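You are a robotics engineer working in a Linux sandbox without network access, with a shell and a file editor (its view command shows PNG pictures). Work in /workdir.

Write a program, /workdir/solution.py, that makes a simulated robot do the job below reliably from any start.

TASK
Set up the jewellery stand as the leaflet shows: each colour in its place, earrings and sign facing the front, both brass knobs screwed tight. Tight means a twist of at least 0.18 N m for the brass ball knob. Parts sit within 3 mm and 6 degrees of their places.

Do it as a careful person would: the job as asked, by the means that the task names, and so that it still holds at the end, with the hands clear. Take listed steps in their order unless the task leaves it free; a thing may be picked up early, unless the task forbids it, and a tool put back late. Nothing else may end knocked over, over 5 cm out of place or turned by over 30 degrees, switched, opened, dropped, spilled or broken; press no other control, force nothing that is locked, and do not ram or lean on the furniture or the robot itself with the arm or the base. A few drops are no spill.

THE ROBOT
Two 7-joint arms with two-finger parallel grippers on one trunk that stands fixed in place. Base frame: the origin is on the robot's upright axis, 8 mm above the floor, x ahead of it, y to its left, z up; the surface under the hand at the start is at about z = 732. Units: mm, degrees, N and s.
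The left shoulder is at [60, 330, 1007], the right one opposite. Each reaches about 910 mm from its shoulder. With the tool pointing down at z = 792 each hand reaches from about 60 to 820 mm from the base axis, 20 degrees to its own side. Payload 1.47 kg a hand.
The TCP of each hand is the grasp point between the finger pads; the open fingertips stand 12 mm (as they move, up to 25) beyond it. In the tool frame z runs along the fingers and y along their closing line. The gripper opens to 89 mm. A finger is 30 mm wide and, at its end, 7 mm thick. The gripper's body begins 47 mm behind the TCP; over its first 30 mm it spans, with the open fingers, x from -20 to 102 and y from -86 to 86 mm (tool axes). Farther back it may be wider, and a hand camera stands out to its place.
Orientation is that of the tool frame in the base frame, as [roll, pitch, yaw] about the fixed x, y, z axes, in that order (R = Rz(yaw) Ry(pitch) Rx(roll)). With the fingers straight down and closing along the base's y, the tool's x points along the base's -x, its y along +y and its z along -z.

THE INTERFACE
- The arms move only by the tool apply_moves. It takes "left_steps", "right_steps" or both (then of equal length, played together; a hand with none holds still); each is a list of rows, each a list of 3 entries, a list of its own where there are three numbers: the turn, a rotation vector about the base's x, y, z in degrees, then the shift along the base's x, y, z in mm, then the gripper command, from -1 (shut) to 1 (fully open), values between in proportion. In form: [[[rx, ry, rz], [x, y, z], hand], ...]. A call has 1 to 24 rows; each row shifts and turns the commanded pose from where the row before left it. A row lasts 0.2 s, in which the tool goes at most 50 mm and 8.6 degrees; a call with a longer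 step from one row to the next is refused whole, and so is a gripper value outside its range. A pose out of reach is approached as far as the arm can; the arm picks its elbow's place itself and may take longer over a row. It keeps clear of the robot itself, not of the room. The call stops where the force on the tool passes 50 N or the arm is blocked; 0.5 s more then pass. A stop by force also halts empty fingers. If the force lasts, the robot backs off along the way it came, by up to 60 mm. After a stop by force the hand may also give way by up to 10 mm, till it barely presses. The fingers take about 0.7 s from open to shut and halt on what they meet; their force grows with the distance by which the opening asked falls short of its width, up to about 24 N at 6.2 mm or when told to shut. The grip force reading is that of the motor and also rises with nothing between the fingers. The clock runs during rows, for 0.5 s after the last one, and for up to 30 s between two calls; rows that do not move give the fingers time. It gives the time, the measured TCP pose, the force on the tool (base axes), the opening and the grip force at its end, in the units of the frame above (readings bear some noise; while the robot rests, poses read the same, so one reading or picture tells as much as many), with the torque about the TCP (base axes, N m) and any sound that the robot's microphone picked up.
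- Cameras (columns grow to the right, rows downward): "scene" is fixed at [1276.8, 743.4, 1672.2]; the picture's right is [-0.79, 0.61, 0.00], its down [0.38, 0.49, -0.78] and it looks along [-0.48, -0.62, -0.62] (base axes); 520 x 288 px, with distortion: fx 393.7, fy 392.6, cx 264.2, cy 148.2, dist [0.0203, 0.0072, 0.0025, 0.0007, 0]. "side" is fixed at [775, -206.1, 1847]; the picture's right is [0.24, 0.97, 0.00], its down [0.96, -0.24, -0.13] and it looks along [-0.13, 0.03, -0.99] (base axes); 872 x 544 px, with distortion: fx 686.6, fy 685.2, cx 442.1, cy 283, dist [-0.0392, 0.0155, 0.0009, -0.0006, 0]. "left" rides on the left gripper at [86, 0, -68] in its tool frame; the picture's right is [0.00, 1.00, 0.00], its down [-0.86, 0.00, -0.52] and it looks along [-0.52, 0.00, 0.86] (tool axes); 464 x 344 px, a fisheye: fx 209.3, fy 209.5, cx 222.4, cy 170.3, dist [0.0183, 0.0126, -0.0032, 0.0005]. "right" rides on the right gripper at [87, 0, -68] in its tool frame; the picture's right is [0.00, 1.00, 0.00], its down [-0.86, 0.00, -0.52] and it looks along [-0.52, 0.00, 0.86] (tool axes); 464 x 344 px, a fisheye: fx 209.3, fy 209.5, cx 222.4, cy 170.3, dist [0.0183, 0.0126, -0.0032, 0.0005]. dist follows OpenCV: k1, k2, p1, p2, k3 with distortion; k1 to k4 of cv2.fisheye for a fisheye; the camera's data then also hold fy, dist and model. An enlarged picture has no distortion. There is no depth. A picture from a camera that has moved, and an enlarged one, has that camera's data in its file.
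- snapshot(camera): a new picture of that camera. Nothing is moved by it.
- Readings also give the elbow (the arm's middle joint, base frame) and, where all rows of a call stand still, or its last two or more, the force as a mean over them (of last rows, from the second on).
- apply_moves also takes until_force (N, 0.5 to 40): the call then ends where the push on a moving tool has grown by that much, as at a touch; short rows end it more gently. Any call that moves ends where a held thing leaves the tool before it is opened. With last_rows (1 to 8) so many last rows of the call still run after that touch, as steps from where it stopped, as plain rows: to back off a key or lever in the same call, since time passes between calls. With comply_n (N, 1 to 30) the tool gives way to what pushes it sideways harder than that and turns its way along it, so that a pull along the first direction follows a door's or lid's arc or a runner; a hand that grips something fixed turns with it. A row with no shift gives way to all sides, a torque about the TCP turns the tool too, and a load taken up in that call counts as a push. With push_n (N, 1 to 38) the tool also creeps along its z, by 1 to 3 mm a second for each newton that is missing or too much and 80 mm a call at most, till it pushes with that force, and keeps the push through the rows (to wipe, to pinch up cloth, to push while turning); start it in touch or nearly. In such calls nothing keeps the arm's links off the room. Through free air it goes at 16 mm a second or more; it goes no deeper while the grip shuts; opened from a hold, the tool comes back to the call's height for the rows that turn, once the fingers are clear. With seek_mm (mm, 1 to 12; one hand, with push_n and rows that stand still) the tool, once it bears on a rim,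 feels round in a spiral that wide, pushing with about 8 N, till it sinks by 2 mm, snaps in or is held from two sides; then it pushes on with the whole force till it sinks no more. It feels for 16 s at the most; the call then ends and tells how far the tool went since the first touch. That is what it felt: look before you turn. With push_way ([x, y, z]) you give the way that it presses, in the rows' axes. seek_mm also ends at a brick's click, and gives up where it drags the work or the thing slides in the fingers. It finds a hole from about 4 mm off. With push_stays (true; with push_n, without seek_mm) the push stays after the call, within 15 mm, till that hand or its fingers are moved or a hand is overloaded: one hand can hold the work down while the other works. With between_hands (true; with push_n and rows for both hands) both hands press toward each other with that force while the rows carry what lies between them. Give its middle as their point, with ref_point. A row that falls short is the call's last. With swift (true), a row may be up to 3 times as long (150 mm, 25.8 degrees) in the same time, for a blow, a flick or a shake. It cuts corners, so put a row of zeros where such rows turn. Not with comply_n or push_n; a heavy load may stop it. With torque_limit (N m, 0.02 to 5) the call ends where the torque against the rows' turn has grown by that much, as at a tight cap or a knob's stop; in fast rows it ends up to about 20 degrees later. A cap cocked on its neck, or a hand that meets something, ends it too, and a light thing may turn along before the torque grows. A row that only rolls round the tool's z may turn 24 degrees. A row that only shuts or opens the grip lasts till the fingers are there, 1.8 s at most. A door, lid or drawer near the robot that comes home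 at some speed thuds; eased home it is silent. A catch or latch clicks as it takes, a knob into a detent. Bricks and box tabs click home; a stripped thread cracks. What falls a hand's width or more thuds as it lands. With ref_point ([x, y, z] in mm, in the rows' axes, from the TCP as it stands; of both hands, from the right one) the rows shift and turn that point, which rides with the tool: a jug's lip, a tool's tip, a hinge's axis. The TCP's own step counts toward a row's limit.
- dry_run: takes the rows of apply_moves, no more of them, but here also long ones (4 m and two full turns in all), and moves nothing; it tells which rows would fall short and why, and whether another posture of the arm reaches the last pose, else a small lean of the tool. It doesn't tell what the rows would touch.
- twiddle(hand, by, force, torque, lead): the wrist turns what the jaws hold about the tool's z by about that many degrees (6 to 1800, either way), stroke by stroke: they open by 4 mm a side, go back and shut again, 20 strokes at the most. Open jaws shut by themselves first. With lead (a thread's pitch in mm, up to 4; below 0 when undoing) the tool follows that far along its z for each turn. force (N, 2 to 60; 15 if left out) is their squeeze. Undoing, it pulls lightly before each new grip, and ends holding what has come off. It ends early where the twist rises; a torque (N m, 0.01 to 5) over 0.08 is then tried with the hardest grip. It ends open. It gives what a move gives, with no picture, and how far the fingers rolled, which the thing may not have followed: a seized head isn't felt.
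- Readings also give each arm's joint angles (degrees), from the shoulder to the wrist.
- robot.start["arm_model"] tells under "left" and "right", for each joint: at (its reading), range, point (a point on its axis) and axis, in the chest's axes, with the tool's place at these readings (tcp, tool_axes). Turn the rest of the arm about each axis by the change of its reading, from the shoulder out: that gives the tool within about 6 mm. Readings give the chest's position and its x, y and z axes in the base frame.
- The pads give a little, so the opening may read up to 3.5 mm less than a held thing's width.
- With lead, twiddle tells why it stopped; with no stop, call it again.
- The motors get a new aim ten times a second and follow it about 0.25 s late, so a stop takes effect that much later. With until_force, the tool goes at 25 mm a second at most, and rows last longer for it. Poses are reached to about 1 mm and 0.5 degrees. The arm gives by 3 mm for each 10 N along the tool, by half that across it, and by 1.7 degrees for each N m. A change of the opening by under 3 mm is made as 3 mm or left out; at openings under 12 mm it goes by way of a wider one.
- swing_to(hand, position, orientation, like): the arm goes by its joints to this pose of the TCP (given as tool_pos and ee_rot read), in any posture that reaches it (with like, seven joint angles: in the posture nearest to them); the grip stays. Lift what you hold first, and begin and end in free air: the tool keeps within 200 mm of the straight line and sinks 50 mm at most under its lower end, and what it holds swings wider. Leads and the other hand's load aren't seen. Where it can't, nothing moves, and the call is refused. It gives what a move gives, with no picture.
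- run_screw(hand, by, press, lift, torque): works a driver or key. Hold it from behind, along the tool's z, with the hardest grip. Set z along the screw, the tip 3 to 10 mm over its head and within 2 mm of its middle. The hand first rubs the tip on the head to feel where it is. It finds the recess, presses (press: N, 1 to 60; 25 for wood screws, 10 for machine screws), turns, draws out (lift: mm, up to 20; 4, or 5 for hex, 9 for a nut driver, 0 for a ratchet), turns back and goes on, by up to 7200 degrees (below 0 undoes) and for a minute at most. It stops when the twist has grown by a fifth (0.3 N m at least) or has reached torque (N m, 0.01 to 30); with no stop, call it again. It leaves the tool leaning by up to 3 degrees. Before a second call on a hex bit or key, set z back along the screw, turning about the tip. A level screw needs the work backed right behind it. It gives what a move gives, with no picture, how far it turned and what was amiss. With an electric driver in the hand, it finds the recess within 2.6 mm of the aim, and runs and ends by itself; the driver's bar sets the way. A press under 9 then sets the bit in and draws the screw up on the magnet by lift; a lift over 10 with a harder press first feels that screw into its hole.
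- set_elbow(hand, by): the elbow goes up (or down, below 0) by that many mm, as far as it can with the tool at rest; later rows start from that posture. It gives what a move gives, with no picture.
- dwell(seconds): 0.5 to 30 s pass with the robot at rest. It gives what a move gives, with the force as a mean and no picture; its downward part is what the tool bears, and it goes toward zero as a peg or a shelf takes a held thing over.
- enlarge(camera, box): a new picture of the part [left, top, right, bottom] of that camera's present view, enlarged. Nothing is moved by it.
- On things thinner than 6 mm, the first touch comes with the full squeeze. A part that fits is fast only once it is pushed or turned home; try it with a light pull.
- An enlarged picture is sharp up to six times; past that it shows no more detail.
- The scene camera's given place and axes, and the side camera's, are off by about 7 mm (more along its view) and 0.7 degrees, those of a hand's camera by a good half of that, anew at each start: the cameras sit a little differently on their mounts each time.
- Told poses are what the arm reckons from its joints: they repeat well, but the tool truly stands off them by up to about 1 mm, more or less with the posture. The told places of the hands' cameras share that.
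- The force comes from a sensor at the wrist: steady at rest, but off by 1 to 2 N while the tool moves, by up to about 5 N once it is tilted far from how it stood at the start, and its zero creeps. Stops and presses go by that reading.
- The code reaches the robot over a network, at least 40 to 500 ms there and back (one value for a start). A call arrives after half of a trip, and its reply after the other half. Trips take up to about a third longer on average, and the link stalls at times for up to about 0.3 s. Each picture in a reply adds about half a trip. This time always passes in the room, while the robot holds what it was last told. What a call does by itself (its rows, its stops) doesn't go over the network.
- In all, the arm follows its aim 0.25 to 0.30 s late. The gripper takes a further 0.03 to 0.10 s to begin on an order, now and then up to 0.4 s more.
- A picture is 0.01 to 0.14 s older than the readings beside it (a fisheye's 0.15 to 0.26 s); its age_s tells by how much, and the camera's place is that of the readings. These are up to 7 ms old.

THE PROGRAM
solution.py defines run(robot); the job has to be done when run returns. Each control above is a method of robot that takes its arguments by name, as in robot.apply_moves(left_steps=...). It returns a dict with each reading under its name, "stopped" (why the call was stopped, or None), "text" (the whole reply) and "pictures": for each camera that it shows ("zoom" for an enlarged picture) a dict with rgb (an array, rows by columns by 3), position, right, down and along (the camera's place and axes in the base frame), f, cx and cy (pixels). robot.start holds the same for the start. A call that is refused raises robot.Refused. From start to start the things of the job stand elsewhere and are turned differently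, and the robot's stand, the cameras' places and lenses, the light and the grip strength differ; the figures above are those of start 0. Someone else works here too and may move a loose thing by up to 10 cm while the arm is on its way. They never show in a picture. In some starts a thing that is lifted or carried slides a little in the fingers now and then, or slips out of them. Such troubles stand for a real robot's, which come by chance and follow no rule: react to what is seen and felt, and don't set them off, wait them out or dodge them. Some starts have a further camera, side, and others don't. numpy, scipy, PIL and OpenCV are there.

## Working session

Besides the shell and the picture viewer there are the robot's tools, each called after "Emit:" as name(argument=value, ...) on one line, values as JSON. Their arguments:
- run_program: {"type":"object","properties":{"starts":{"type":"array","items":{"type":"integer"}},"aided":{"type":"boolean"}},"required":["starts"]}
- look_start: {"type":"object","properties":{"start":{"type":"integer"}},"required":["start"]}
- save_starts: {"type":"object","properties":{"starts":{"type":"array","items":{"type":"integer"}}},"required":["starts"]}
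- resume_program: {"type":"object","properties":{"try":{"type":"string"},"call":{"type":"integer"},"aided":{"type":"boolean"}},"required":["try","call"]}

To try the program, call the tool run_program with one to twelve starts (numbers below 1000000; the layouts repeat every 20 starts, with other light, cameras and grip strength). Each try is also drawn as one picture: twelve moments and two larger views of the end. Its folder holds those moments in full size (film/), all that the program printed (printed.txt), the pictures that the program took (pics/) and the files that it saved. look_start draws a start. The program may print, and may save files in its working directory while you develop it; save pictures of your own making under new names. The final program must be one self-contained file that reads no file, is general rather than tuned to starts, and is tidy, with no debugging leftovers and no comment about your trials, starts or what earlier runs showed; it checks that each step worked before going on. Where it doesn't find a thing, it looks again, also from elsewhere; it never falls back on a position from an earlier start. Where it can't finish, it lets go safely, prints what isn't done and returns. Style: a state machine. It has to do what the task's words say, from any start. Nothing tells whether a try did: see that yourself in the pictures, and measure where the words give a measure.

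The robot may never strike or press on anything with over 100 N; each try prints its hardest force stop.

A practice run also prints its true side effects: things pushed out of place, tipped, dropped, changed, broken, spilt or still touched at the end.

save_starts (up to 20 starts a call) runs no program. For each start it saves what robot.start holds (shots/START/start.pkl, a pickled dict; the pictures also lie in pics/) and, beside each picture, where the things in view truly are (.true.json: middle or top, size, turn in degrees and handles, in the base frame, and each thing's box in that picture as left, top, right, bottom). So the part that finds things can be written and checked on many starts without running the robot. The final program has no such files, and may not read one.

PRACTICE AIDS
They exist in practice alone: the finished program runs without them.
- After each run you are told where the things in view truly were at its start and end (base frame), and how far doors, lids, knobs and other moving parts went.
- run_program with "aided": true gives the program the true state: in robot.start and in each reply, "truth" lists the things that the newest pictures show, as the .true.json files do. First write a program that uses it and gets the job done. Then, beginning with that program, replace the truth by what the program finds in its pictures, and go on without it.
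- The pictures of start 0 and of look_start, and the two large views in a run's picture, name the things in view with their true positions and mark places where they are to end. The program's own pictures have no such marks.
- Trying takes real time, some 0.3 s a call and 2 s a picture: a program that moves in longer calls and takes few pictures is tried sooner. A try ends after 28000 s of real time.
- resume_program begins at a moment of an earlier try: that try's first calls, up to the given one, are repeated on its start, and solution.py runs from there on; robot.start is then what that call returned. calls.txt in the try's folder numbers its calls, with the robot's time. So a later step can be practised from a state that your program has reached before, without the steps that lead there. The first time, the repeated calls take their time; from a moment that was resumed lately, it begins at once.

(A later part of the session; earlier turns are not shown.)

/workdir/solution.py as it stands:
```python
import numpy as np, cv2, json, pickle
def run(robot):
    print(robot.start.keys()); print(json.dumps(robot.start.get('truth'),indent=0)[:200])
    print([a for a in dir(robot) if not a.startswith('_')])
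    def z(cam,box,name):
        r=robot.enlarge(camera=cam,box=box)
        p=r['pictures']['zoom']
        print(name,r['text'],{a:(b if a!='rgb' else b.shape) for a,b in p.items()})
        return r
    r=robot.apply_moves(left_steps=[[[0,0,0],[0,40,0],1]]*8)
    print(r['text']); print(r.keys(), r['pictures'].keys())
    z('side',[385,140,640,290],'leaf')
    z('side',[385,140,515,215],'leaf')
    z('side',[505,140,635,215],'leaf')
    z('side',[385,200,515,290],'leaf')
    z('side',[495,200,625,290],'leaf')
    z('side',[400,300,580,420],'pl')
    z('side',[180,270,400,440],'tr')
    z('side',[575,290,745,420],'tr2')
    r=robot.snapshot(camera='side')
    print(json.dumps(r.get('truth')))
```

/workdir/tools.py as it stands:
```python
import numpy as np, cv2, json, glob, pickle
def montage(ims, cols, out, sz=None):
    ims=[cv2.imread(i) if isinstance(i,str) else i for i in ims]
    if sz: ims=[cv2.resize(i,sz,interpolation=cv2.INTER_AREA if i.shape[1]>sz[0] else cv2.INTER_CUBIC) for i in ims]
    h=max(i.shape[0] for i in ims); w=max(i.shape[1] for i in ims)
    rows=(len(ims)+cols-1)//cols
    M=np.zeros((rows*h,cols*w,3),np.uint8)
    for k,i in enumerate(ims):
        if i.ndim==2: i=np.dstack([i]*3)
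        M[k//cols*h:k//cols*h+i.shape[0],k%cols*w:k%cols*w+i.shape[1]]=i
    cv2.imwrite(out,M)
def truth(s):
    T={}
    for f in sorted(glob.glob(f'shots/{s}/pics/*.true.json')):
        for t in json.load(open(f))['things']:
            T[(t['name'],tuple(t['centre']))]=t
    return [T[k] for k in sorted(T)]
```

View /workdir/v/a.png

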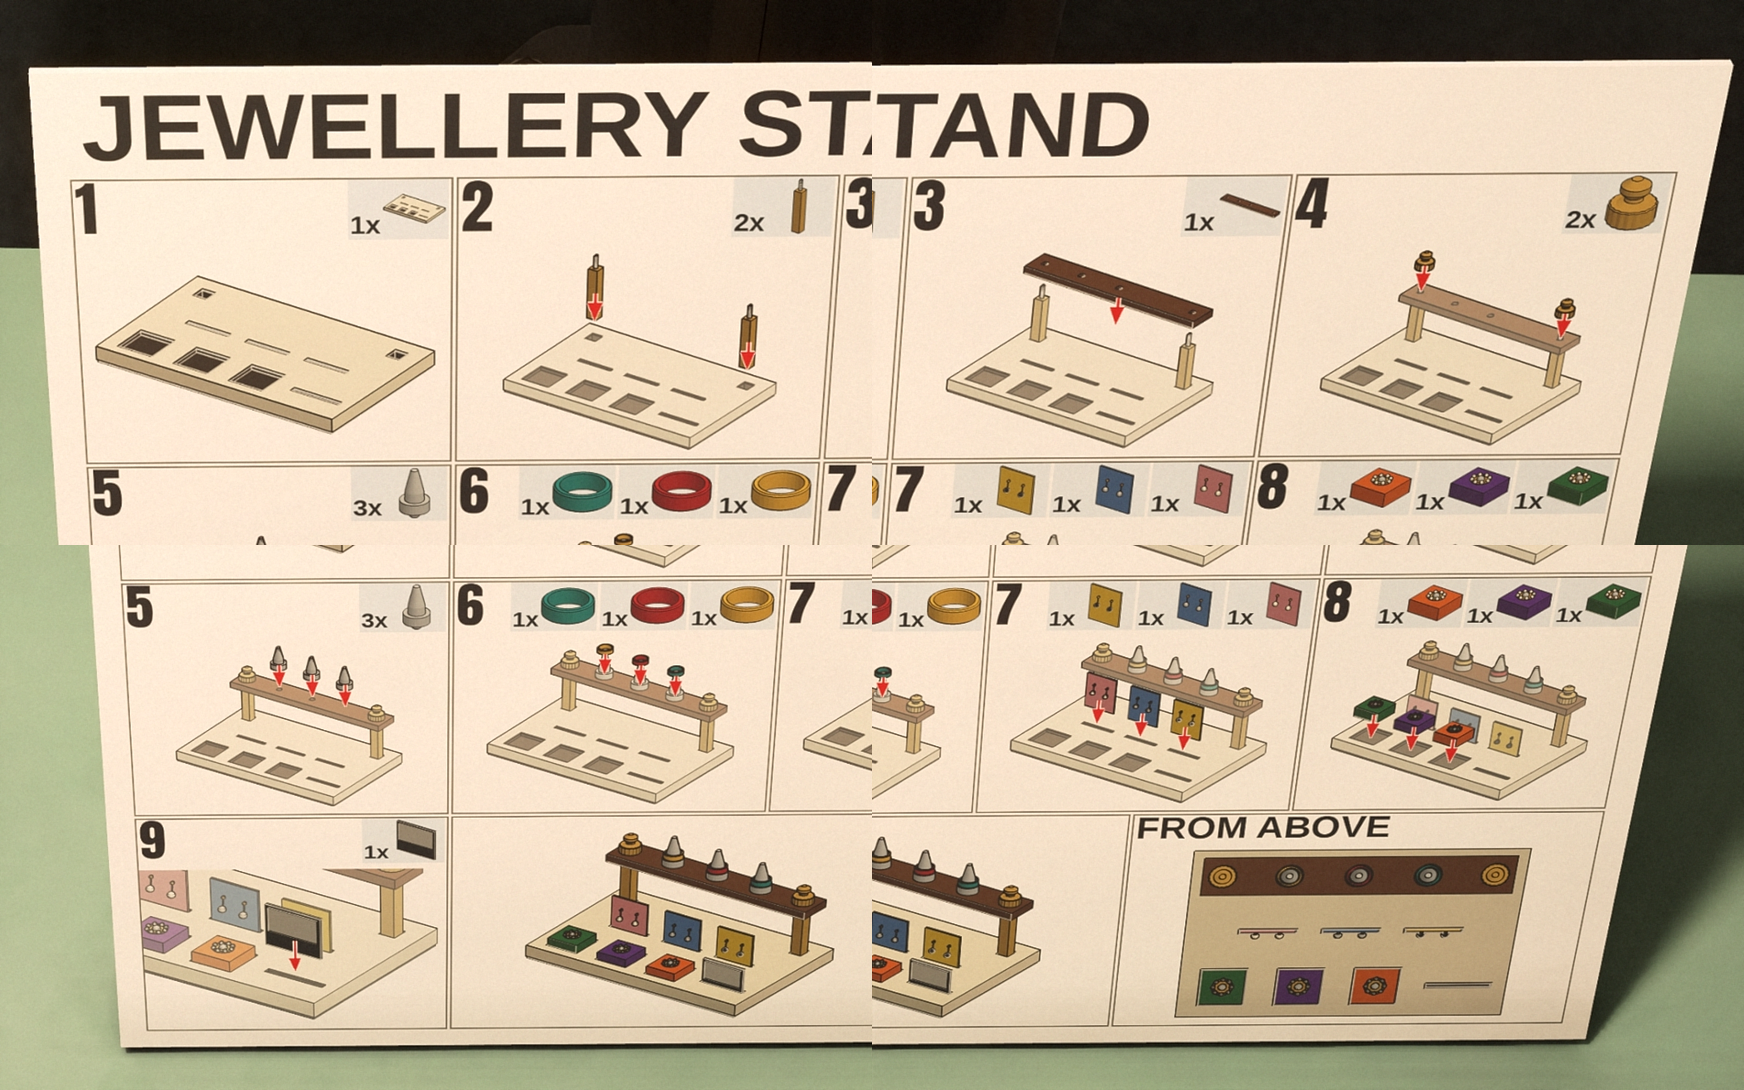

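View /workdir/v/b.png

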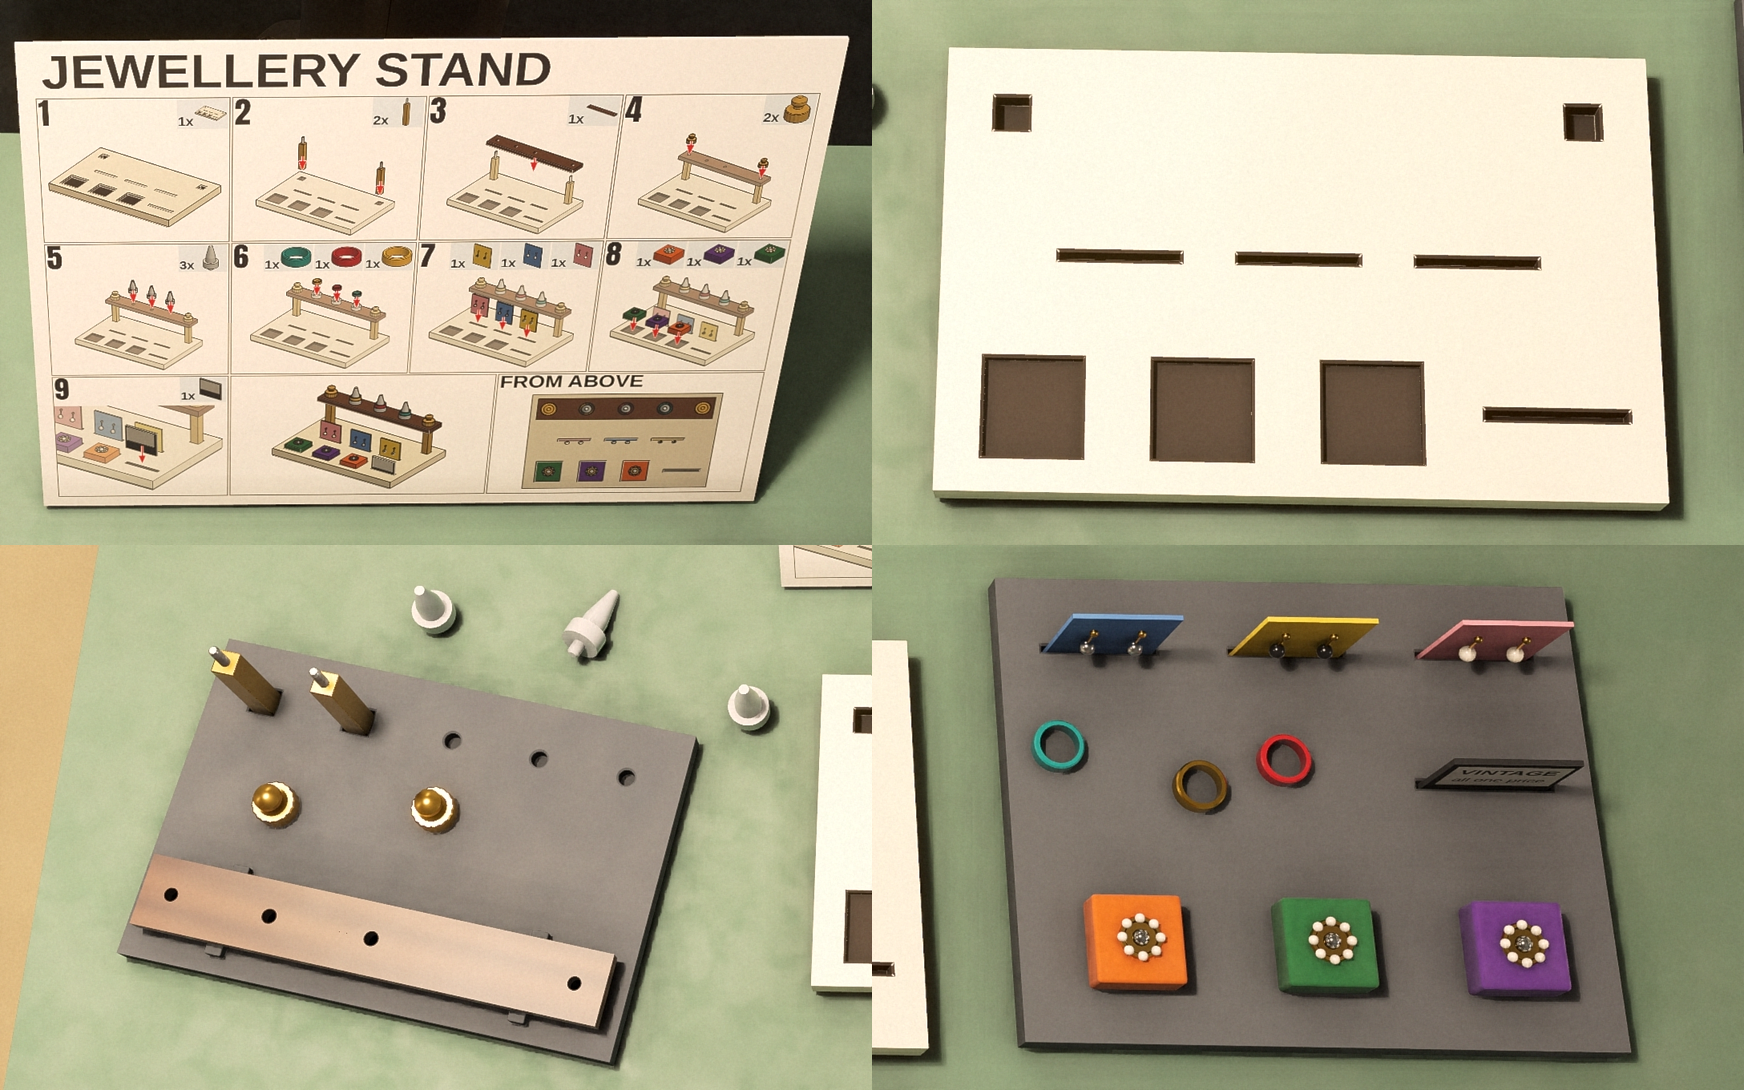

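View /workdir/runs/003_start2/film.png

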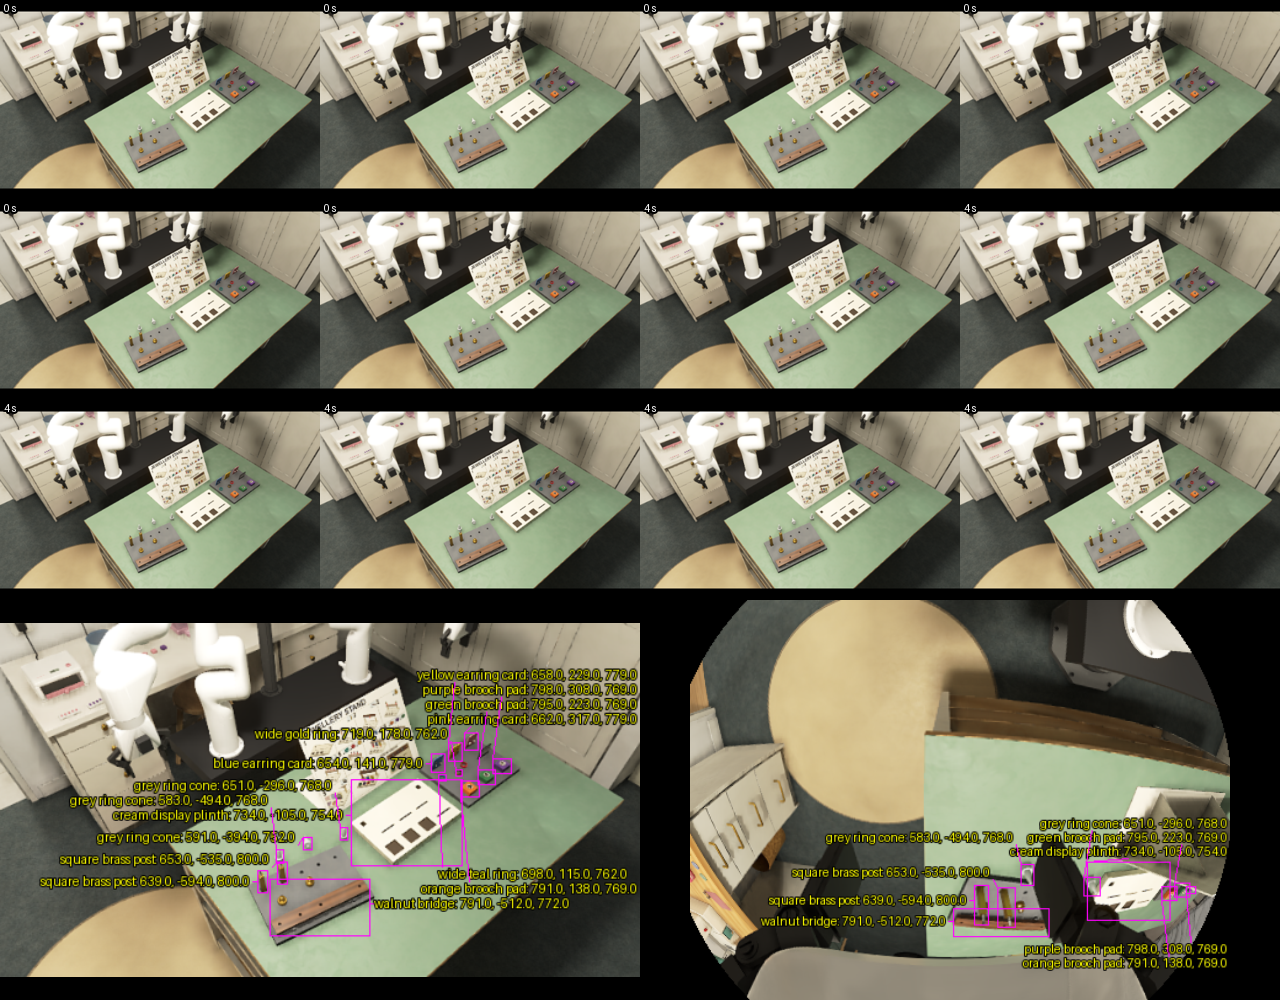

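```bash
cd /workdir; cat > base0.py <<'E'
import numpy as np, cv2, json, pickle, time
from scipy.spatial.transform import Rotation as Rot
def Rof(rpy): return Rot.from_euler('xyz',rpy,degrees=True).as_matrix()
def down(yaw,pitch=0,roll=0):
    # tool x along azimuth yaw, pitched so that the tool z leans toward that azimuth
    return Rot.from_euler('z',yaw,degrees=True).as_matrix()@Rot.from_euler('y',-pitch,degrees=True).as_matrix()@Rof([180+roll,0,0])
class B:
    def __init__(s,robot):
        s.r=robot; s.last=robot.start; s.g={'left':1,'right':1}; s.log=[]
    def pose(s,h): return np.array(s.last[h+'_tool_pos']),Rof(s.last[h+'_ee_rot'])
    def go(s,h,p=None,R=None,g=None,step=40,hold=0,**k):
        p0,R0=s.pose(h)
        p=p0 if p is None else np.array(p,float); R=R0 if R is None else R
        if g is not None: s.g[h]=g
        w=Rot.from_matrix(R@R0.T).as_rotvec(degrees=True)
        n=max(1,int(np.ceil(max(np.linalg.norm(p-p0)/step,np.linalg.norm(w)/8))))
        rows=[[(w/n).tolist(),((p-p0)/n).tolist(),s.g[h]]]*n+[[[0,0,0],[0,0,0],s.g[h]]]*hold
        for i in range(0,len(rows),24):
            s.last=s.r.apply_moves(**{h+'_steps':rows[i:i+24]},**k)
            if s.last['stopped']: break
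        s.show(h,p)
    def show(s,h,p=None):
        l=s.last
        print(h,l['time'],None if p is None else np.round(p,1),l[h+'_tool_pos'],l[h+'_ee_rot'],l[h+'_joint angles'],'F',l[h+'_force'],'w',l[h+'_grip_width'],l[h+'_grasp_force'],l['stopped'])
    def swing(s,h,p,R,like=None):
        k={} if like is None else {'like':like}
        s.last=s.r.swing_to(hand=h,position=list(map(float,p)),orientation=Rot.from_matrix(R).as_euler('xyz',degrees=True).tolist(),**k)
        s.show(h,p)
    def snap(s,c,box=None,tag=''):
        r=s.r.snapshot(camera=c) if box is None else s.r.enlarge(camera=c,box=list(map(float,box)))
        p=r['pictures'][c if box is None else 'zoom']
        s.log.append(dict(cam=c,box=box,tag=tag,pic=p,read={k:v for k,v in s.last.items() if k!='pictures'}))
        return p
    def save(s): pickle.dump(s.log,open('log.pkl','wb'))
def proj(p,X):
    X=np.atleast_2d(X)-p['position']; x=X@p['right'];y=X@p['down'];z=X@p['along']
    if p.get('model')=='fisheye':
        r=np.hypot(x,y)+1e-9;t=np.arctan2(r,z);k=p['dist'];d=t*(1+k[0]*t**2+k[1]*t**4+k[2]*t**6+k[3]*t**8)/r
        return np.c_[p['f']*x*d+p['cx'],p['fy']*y*d+p['cy']]
    return np.c_[p['f']*x/z+p['cx'],p.get('fy',p['f'])*y/z+p['cy']]
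def boxat(p,X,zoom):
    u,v=proj(p,X)[0];H,W=p['rgb'].shape[:2];w=W/zoom/2;h=H/zoom/2
    u=np.clip(u,w,W-w);v=np.clip(v,h,H-h)
    return [u-w,v-h,u+w,v+h]
E
cat base0.py > solution.py; cat >> solution.py <<'E'
def run(robot):
    b=B(robot); S=robot.start['pictures']
    t=time.time()
    b.go('left',[450,330,1120]); b.go('right',[450,-400,1120])
    b.swing('left',[500,300,1100],down(0),[0,0,0,100,0,80,0])
    b.swing('right',[500,-400,1100],down(0),[0,0,0,100,0,80,0])
    print(b.last['text'])
    for X in ([530,-105,880],):
        b.snap('scene',boxat(S['scene'],X,2.2),'leaf'); b.snap('side',boxat(S['side'],[600,-105,850],1.8),'leaf')
    b.snap('scene',boxat(S['scene'],[734,-105,766],3.5),'pl')
    b.snap('scene',boxat(S['scene'],[720,230,766],4.5),'trL')
    b.snap('scene',boxat(S['scene'],[700,-500,766],3),'trR')
    b.go('right',[560,-470,1000]); p=b.snap('right')
    b.go('right',[700,-470,950]); p=b.snap('right')
    b.snap('right',boxat(p,[700,-500,760],2))
    b.go('right',[640,-394,830]); p=b.snap('right')
    b.snap('right',boxat(p,[591,-394,752],4),'cone')
    b.snap('right',boxat(p,[583,-494,768],5),'cone')
    b.snap('right',boxat(p,[653,-535,810],2.5),'post')
    b.snap('right',boxat(p,[710,-490,770],5),'knob')
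    b.snap('right',boxat(p,[665,-420,758],3),'holes')
    b.go('right',[700,-300,1000])
    b.go('right',[760,-250,950],down(0,20)); p=b.snap('right')
    b.snap('right',boxat(p,[734,-105,766],1.8),'pl')
    b.go('right',[650,-400,1000],down(0,0))
    for yaw in (-40,50):
      for g in (1,-1):
        b.go('right',[650,-400,1000],down(yaw,0),g=g,hold=4)
        b.snap('scene',boxat(S['scene'],[650,-400,1080],2.6),'grip')
        if yaw==-40: b.snap('right',None,'fing')
    for yaw,pi,ro in ((0,70,0),(90,0,70)):
      for g in (1,-1):
        b.go('right',[750,-400,1100],down(yaw,pi,-ro),g=g,hold=4)
        b.snap('side',boxat(S['side'],b.pose('right')[0]-70*b.pose('right')[1][:,2],2.8),'grip')
      b.snap('side');b.snap('scene')
    print(time.time()-t)
    b.save()
E
```

```text
(no output)
```

Emit:
run_program(starts=[2])

```text
start 2: the program ran to its end; ended at 49 s after 48 calls; force stops 0; side effects: none; picture: runs/004_start2/film.png
truly, at the start (base frame, mm): cream display plinth middle [734.0, -105.0, 754.0], turned 88.0 degrees; square brass post middle [639.0, -594.0, 800.0], turned 76.0 degrees; square brass post middle [653.0, -535.0, 800.0], turned 76.0 degrees; walnut bridge middle [791.0, -512.0, 772.0], turned 76.0 degrees; grey ring cone middle [591.0, -394.0, 752.0], turned -139.0 degrees; wide gold ring middle [719.0, 178.0, 762.0], turned 88.0 degrees; pink earring card middle [662.0, 317.0, 779.0], turned 88.0 degrees; green brooch pad middle [795.0, 223.0, 769.0], turned 88.0 degrees; grey ring cone middle [583.0, -494.0, 768.0], turned 179.0 degrees; wide red ring middle [707.0, 219.0, 762.0], turned 91.0 degrees; blue earring card middle [654.0, 141.0, 779.0], turned 88.0 degrees; purple brooch pad middle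 [798.0, 308.0, 769.0], turned 88.0 degrees; grey ring cone middle [651.0, -296.0, 768.0], turned 12.0 degrees; wide teal ring middle [698.0, 115.0, 762.0], turned 131.0 degrees; yellow earring card middle [658.0, 229.0, 779.0], turned 88.0 degrees; orange brooch pad middle [791.0, 138.0, 769.0], turned 88.0 degrees
truly, at the end (base frame, mm): cream display plinth middle [734.0, -105.0, 754.0], turned 88.0 degrees; square brass post middle [639.0, -594.0, 800.0], turned 76.0 degrees; square brass post middle [653.0, -535.0, 800.0], turned 76.0 degrees; walnut bridge middle [791.0, -512.0, 772.0], turned 76.0 degrees; grey ring cone middle [591.0, -394.0, 752.0], turned -139.0 degrees; wide gold ring middle [719.0, 178.0, 762.0], turned 88.0 degrees; pink earring card middle [662.0, 317.0, 779.0], turned 88.0 degrees; green brooch pad middle [795.0, 223.0, 769.0], turned 88.0 degrees; grey ring cone middle [583.0, -494.0, 768.0], turned 179.0 degrees; wide red ring middle [707.0, 219.0, 762.0], turned 91.0 degrees; blue earring card middle [654.0, 141.0, 779.0], turned 88.0 degrees; purple brooch pad middle [798.0, 308.0, 769.0], turned 88.0 degrees; grey ring cone middle [651.0, -296.0, 768.0], turned 12.0 degrees; wide teal ring middle [698.0, 115.0, 762.0], turned 131.0 degrees; yellow earring card middle [658.0, 229.0, 779.0], turned 88.0 degrees; orange brooch pad middle [791.0, 138.0, 769.0], turned 88.0 degrees
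 0.1, 0.0]
right_force: [-0.6, -0.3, -0.2]
right_wrist_torque: [0.04, -0.09, 0.0]
right_grip_width: 88.8
right_grasp_force: 0.1
right_joint angles: [-6.6, -6.0, -2.2, 101.7, -0.3, 84.3, -8.8]
right_elbow: [80.8, -334.9, 1303.9]
chest position: [-0.1, -0.1, 1006.8]
chest axes: [[1.0, 0.0, 0.0], [0.0, 1.0, 0.0], [0.0, 0.0, 1.0]]
right 15.8 [ 560. -470. 1000.] [559.2, -470.1, 999.4] [-180.0, 0.2, -0.1] [-10.2, 8.4, -5.9, 101.4, 0.9, 70.4, -16.2] F [0.0, -0.1, -0.8] w 88.8 0.0 None
right 17.5 [ 700. -470.  950.] [700.1, -469.9, 950.8] [-180.0, 0.1, 0.0] [-9.7, 40.0, -4.3, 62.8, 2.8, 77.4, -13.6] F [0.0, -0.3, -0.1] w 88.8 0.1 None
right 19.5 [ 640. -394.  830.] [640.1, -394.0, 829.9] [179.9, 0.1, 0.0] [-1.6, 30.4, -5.5, 98.9, 3.5, 50.9, -8.5] F [-0.4, -0.4, -0.5] w 88.8 0.1 None
right 22.4 [ 700. -300. 1000.] [699.9, -299.6, 998.7] [179.9, 0.2, -0.1] [4.9, 36.3, -3.5, 61.0, 2.0, 82.9, 1.8] F [0.0, -0.7, -0.3] w 88.8 0.2 None
right 23.8 [ 760. -250.  950.] [759.9, -249.9, 951.7] [-179.8, -19.8, 0.1] [9.8, 33.3, -3.7, 80.2, -0.2, 46.8, 7.0] F [0.2, -1.2, 0.4] w 88.8 0.1 None
right 26.0 [ 650. -400. 1000.] [649.8, -400.8, 1000.7] [-180.0, -0.5, 0.0] [-2.3, 23.6, -5.9, 80.6, 2.5, 75.4, -8.3] F [0.0, -0.8, 0.6] w 88.8 0.1 None
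right 28.7 [ 650. -400. 1000.] [649.8, -399.7, 999.3] [-179.9, 0.0, -40.0] [1.8, 24.3, -11.2, 80.0, 4.8, 76.1, 30.4] F [0.0, -0.4, 0.1] w 88.8 0.0 None
right 30.7 [ 650. -400. 1000.] [650.3, -400.2, 1000.1] [179.6, 0.0, -40.0] [1.9, 24.5, -11.3, 79.4, 4.5, 76.7, 30.5] F [-0.3, -0.7, -0.3] w 0.0 21.6 None
right 34.9 [ 650. -400. 1000.] [650.6, -399.7, 1000.4] [-179.6, 0.2, 49.9] [-7.9, 24.5, 1.6, 78.9, -0.6, 77.0, -56.3] F [0.1, 0.0, -0.2] w 88.8 0.0 None
right 36.7 [ 650. -400. 1000.] [649.9, -400.1, 999.8] [179.8, -0.3, 49.9] [-8.0, 23.6, 1.6, 80.5, -0.6, 75.6, -56.3] F [-0.4, 0.1, 0.0] w 0.0 21.6 None
right 40.7 [ 750. -400. 1100.] [749.4, -400.0, 1100.4] [179.1, -69.6, 0.7] [-12.6, 15.7, 13.0, 93.9, 130.9, -1.9, -134.4] F [-0.2, -3.1, 1.5] w 88.8 0.1 None
right 42.5 [ 750. -400. 1100.] [750.0, -400.2, 1100.0] [-179.6, -70.0, -0.2] [-12.9, 15.6, 13.0, 94.3, 130.9, -0.8, -134.2] F [0.3, -3.1, 1.4] w 0.0 22.7 None
right 47.0 [ 750. -400. 1100.] [750.3, -400.3, 1099.8] [110.1, -0.2, 90.1] [62.4, 46.0, -86.3, 105.8, 121.9, 35.8, -175.1] F [0.3, -3.4, 1.4] w 88.8 0.1 None
right 48.8 [ 750. -400. 1100.] [750.1, -400.0, 1099.5] [109.8, 0.1, 90.1] [62.6, 46.2, -86.4, 106.0, 122.6, 35.7, -175.8] F [-0.1, -3.4, 1.3] w 0.0 22.5 None
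46.65030384063721
```

```bash
cd /workdir; ls runs/004*; cat runs/004*/printed.txt
```

```text
calls.txt
film
film.png
log.pkl
pics
printed.txt
solution.py
left 2.2 [ 450.  330. 1120.] [450.3, 329.8, 1119.7] [-179.9, 0.0, 179.6] [21.9, -17.2, -18.0, 108.5, -5.1, 87.9, -175.5] F [-0.1, -0.3, -0.1] w 88.8 0.1 None
right 4.7 [ 450. -400. 1120.] [450.0, -400.0, 1120.8] [-179.9, -0.1, 179.9] [-22.0, -15.3, 9.9, 107.2, 2.5, 87.9, 167.5] F [-0.5, -0.4, -0.4] w 88.8 0.0 None
left 9.0 [ 500  300 1100] [500.4, 299.8, 1099.7] [-180.0, 0.0, -0.1] [5.7, -6.9, -1.7, 102.8, -0.2, 84.1, 4.0] F [-0.2, -0.1, -0.1] w 88.8 0.1 None
right 13.3 [ 500 -400 1100] [500.7, -399.9, 1099.9] [179.9, 0.1, 0.0] [-6.6, -6.0, -2.2, 101.7, -0.3, 84.3, -8.8] F [-0.6, -0.3, -0.2] w 88.8 0.1 None
time: 13.3
left_tool_pos: [499.9, 299.9, 1100.0]
left_ee_rot: [-180.0, -0.1, -0.2]
left_force: [0.1, -0.1, -0.2]
left_wrist_torque: [0.0, 0.02, 0.01]
left_grip_width: 88.8
left_grasp_force: 0.0
left_joint angles: [5.7, -7.1, -1.7, 102.9, -0.2, 84.1, 3.9]
left_elbow: [76.0, 330.0, 1304.0]
right_tool_pos: [500.7, -399.9, 1099.9]
right_ee_rot: [179.9, 0.1, 0.0]
right_force: [-0.6, -0.3, -0.2]
right_wrist_torque: [0.04, -0.09, 0.0]
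right_grip_width: 88.8
right_grasp_force: 0.1
right_joint angles: [-6.6, -6.0, -2.2, 101.7, -0.3, 84.3, -8.8]
right_elbow: [80.8, -334.9, 1303.9]
chest position: [-0.1, -0.1, 1006.8]
chest axes: [[1.0, 0.0, 0.0], [0.0, 1.0, 0.0], [0.0, 0.0, 1.0]]
right 15.8 [ 560. -470. 1000.] [559.2, -470.1, 999.4] [-180.0, 0.2, -0.1] [-10.2, 8.4, -5.9, 101.4, 0.9, 70.4, -16.2] F [0.0, -0.1, -0.8] w 88.8 0.0 None
right 17.5 [ 700. -470.  950.] [700.1, -469.9, 950.8] [-180.0, 0.1, 0.0] [-9.7, 40.0, -4.3, 62.8, 2.8, 77.4, -13.6] F [0.0, -0.3, -0.1] w 88.8 0.1 None
right 19.5 [ 640. -394.  830.] [640.1, -394.0, 829.9] [179.9, 0.1, 0.0] [-1.6, 30.4, -5.5, 98.9, 3.5, 50.9, -8.5] F [-0.4, -0.4, -0.5] w 88.8 0.1 None
right 22.4 [ 700. -300. 1000.] [699.9, -299.6, 998.7] [179.9, 0.2, -0.1] [4.9, 36.3, -3.5, 61.0, 2.0, 82.9, 1.8] F [0.0, -0.7, -0.3] w 88.8 0.2 None
right 23.8 [ 760. -250.  950.] [759.9, -249.9, 951.7] [-179.8, -19.8, 0.1] [9.8, 33.3, -3.7, 80.2, -0.2, 46.8, 7.0] F [0.2, -1.2, 0.4] w 88.8 0.1 None
right 26.0 [ 650. -400. 1000.] [649.8, -400.8, 1000.7] [-180.0, -0.5, 0.0] [-2.3, 23.6, -5.9, 80.6, 2.5, 75.4, -8.3] F [0.0, -0.8, 0.6] w 88.8 0.1 None
right 28.7 [ 650. -400. 1000.] [649.8, -399.7, 999.3] [-179.9, 0.0, -40.0] [1.8, 24.3, -11.2, 80.0, 4.8, 76.1, 30.4] F [0.0, -0.4, 0.1] w 88.8 0.0 None
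right 30.7 [ 650. -400. 1000.] [650.3, -400.2, 1000.1] [179.6, 0.0, -40.0] [1.9, 24.5, -11.3, 79.4, 4.5, 76.7, 30.5] F [-0.3, -0.7, -0.3] w 0.0 21.6 None
right 34.9 [ 650. -400. 1000.] [650.6, -399.7, 1000.4] [-179.6, 0.2, 49.9] [-7.9, 24.5, 1.6, 78.9, -0.6, 77.0, -56.3] F [0.1, 0.0, -0.2] w 88.8 0.0 None
right 36.7 [ 650. -400. 1000.] [649.9, -400.1, 999.8] [179.8, -0.3, 49.9] [-8.0, 23.6, 1.6, 80.5, -0.6, 75.6, -56.3] F [-0.4, 0.1, 0.0] w 0.0 21.6 None
right 40.7 [ 750. -400. 1100.] [749.4, -400.0, 1100.4] [179.1, -69.6, 0.7] [-12.6, 15.7, 13.0, 93.9, 130.9, -1.9, -134.4] F [-0.2, -3.1, 1.5] w 88.8 0.1 None
right 42.5 [ 750. -400. 1100.] [750.0, -400.2, 1100.0] [-179.6, -70.0, -0.2] [-12.9, 15.6, 13.0, 94.3, 130.9, -0.8, -134.2] F [0.3, -3.1, 1.4] w 0.0 22.7 None
right 47.0 [ 750. -400. 1100.] [750.3, -400.3, 1099.8] [110.1, -0.2, 90.1] [62.4, 46.0, -86.3, 105.8, 121.9, 35.8, -175.1] F [0.3, -3.4, 1.4] w 88.8 0.1 None
right 48.8 [ 750. -400. 1100.] [750.1, -400.0, 1099.5] [109.8, 0.1, 90.1] [62.6, 46.2, -86.4, 106.0, 122.6, 35.7, -175.8] F [-0.1, -3.4, 1.3] w 0.0 22.5 None
46.65030384063721
```

```bash
cd /workdir; python3 -c "
from tools import *
L=pickle.load(open('runs/004_start2/log.pkl','rb'))
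for i,l in enumerate(L):
    p=l['pic'];print(i,l['cam'],l['tag'],None if l['box'] is None else np.round(l['box']),p['rgb'].shape,p['f'],p['cx'],p['cy'],p['position'],p['along'])
im=lambda i:L[i]['pic']['rgb'][:,:,::-1]
montage([im(i) for i in range(len(L)) if L[i]['cam']=='right'],4,'v/a.png')
montage([im(i) for i in range(len(L)) if L[i]['cam']=='scene'],3,'v/b.png')
montage([im(i) for i in range(len(L)) if L[i]['cam']=='side'][1:],2,'v/c.png')
"
```

```text
0 scene leaf [174.  44. 411. 175.] (289, 520, 3) 866.2 198.5 229.2 [1285.1 -917.2 1949.7] [-0.4849  0.428  -0.7627]
1 side leaf [244. 126. 729. 428.] (545, 872, 3) 1125.1 355.3 283.9 [1017.8 -197.5 1929.3] [-0.3536  0.0096 -0.9353]
2 scene pl [253. 118. 402. 200.] (289, 520, 3) 1380.6 38.3 107.6 [1285.1 -917.2 1949.7] [-0.4849  0.428  -0.7627]
3 scene trL [321.  84. 437. 148.] (289, 520, 3) 1770.2 -254.4 289.2 [1285.1 -917.2 1949.7] [-0.4849  0.428  -0.7627]
4 scene trR [156. 164. 329. 260.] (289, 520, 3) 1182.5 324.2 -45.8 [1285.1 -917.2 1949.7] [-0.4849  0.428  -0.7627]
5 right  None (344, 464, 3) 209.3 222.4 170.3 [ 645.7 -470.4 1067. ] [-5.185e-01 -1.000e-04 -8.551e-01]
6 right  None (344, 464, 3) 209.3 222.4 170.3 [ 787.1 -470.1 1016.4] [-5.202e-01 -4.000e-04 -8.541e-01]
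7 right  [130.  38. 362. 210.] (464, 464, 3) 318.8 174.0 333.0 [ 786.7 -470.2 1017.8] [-5.178e-01 -8.000e-04 -8.556e-01]
8 right  None (344, 464, 3) 209.3 222.4 170.3 [ 726.2 -394.5  896.9] [-5.186e-01 -8.000e-04 -8.550e-01]
9 right cone [164. 170. 280. 256.] (464, 464, 3) 772.6 234.8 59.4 [ 726.3 -394.6  896.9] [-5.182e-01 -6.000e-04 -8.553e-01]
10 right cone [278. 193. 370. 262.] (464, 464, 3) 729.4 -197.4 -12.7 [ 726.2 -394.5  896.7] [-5.184e-01 -5.000e-04 -8.552e-01]
11 right post [278. 125. 464. 263.] (464, 464, 3) 108.2 231.8 231.8 [ 726.1 -394.5  896.8] [-5.184e-01 -5.000e-04 -8.552e-01]
12 right knob [315.  60. 408. 129.] (464, 464, 3) 532.7 -256.2 502.5 [ 726.1 -394.5  896.8] [-5.184e-01 -5.000e-04 -8.552e-01]
13 right holes [180.  86. 335. 201.] (464, 464, 3) 551.4 119.4 317.2 [ 726.2 -394.5  896.8] [-5.183e-01 -6.000e-04 -8.552e-01]
14 right  None (344, 464, 3) 209.3 222.4 170.3 [ 818.2 -250.5 1044.4] [-0.1962  0.0026 -0.9806]
15 right pl [  0.  93. 258. 284.] (464, 464, 3) 167.6 359.2 104.4 [ 818.2 -250.5 1044.7] [-0.1955  0.0026 -0.9807]
16 scene grip [153.  73. 353. 183.] (289, 520, 3) 1022.9 287.7 197.4 [1285.1 -917.2 1949.7] [-0.4849  0.428  -0.7627]
17 right fing None (344, 464, 3) 209.3 222.4 170.3 [ 716.  -455.5 1066.2] [-0.3971  0.3335 -0.8551]
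18 scene grip [153.  73. 353. 183.] (289, 520, 3) 1022.9 287.7 197.4 [1285.1 -917.2 1949.7] [-0.4849  0.428  -0.7627]
19 right fing None (344, 464, 3) 209.3 222.4 170.3 [ 716.3 -455.7 1067.3] [-0.4008  0.3281 -0.8554]
20 scene grip [153.  73. 353. 183.] (289, 520, 3) 1022.9 287.7 197.4 [1285.1 -917.2 1949.7] [-0.4849  0.428  -0.7627]
21 scene grip [153.  73. 353. 183.] (289, 520, 3) 1022.9 287.7 197.4 [1285.1 -917.2 1949.7] [-0.4849  0.428  -0.7627]
22 side grip [133. 169. 444. 364.] (545, 872, 3) 1751.9 865.7 319.0 [1017.8 -197.5 1929.3] [-0.3536  0.0096 -0.9353]
23 side grip [132. 170. 444. 364.] (545, 872, 3) 1752.0 867.0 317.4 [1017.8 -197.5 1929.3] [-0.3536  0.0096 -0.9353]
24 side  None (544, 872, 3) 631.6 442.1 283.0 [1017.8 -197.5 1929.3] [-0.3536  0.0096 -0.9353]
25 scene  None (288, 520, 3) 393.7 264.2 148.2 [1285.1 -917.2 1949.7] [-0.4849  0.428  -0.7627]
26 side grip [132. 170. 444. 365.] (545, 872, 3) 1752.0 867.0 316.9 [1017.8 -197.5 1929.3] [-0.3536  0.0096 -0.9353]
27 side grip [133. 170. 444. 364.] (545, 872, 3) 1752.0 865.8 316.9 [1017.8 -197.5 1929.3] [-0.3536  0.0096 -0.9353]
28 side  None (544, 872, 3) 631.6 442.1 283.0 [1017.8 -197.5 1929.3] [-0.3536  0.0096 -0.9353]
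29 scene  None (288, 520, 3) 393.7 264.2 148.2 [1285.1 -917.2 1949.7] [-0.4849  0.428  -0.7627]
```

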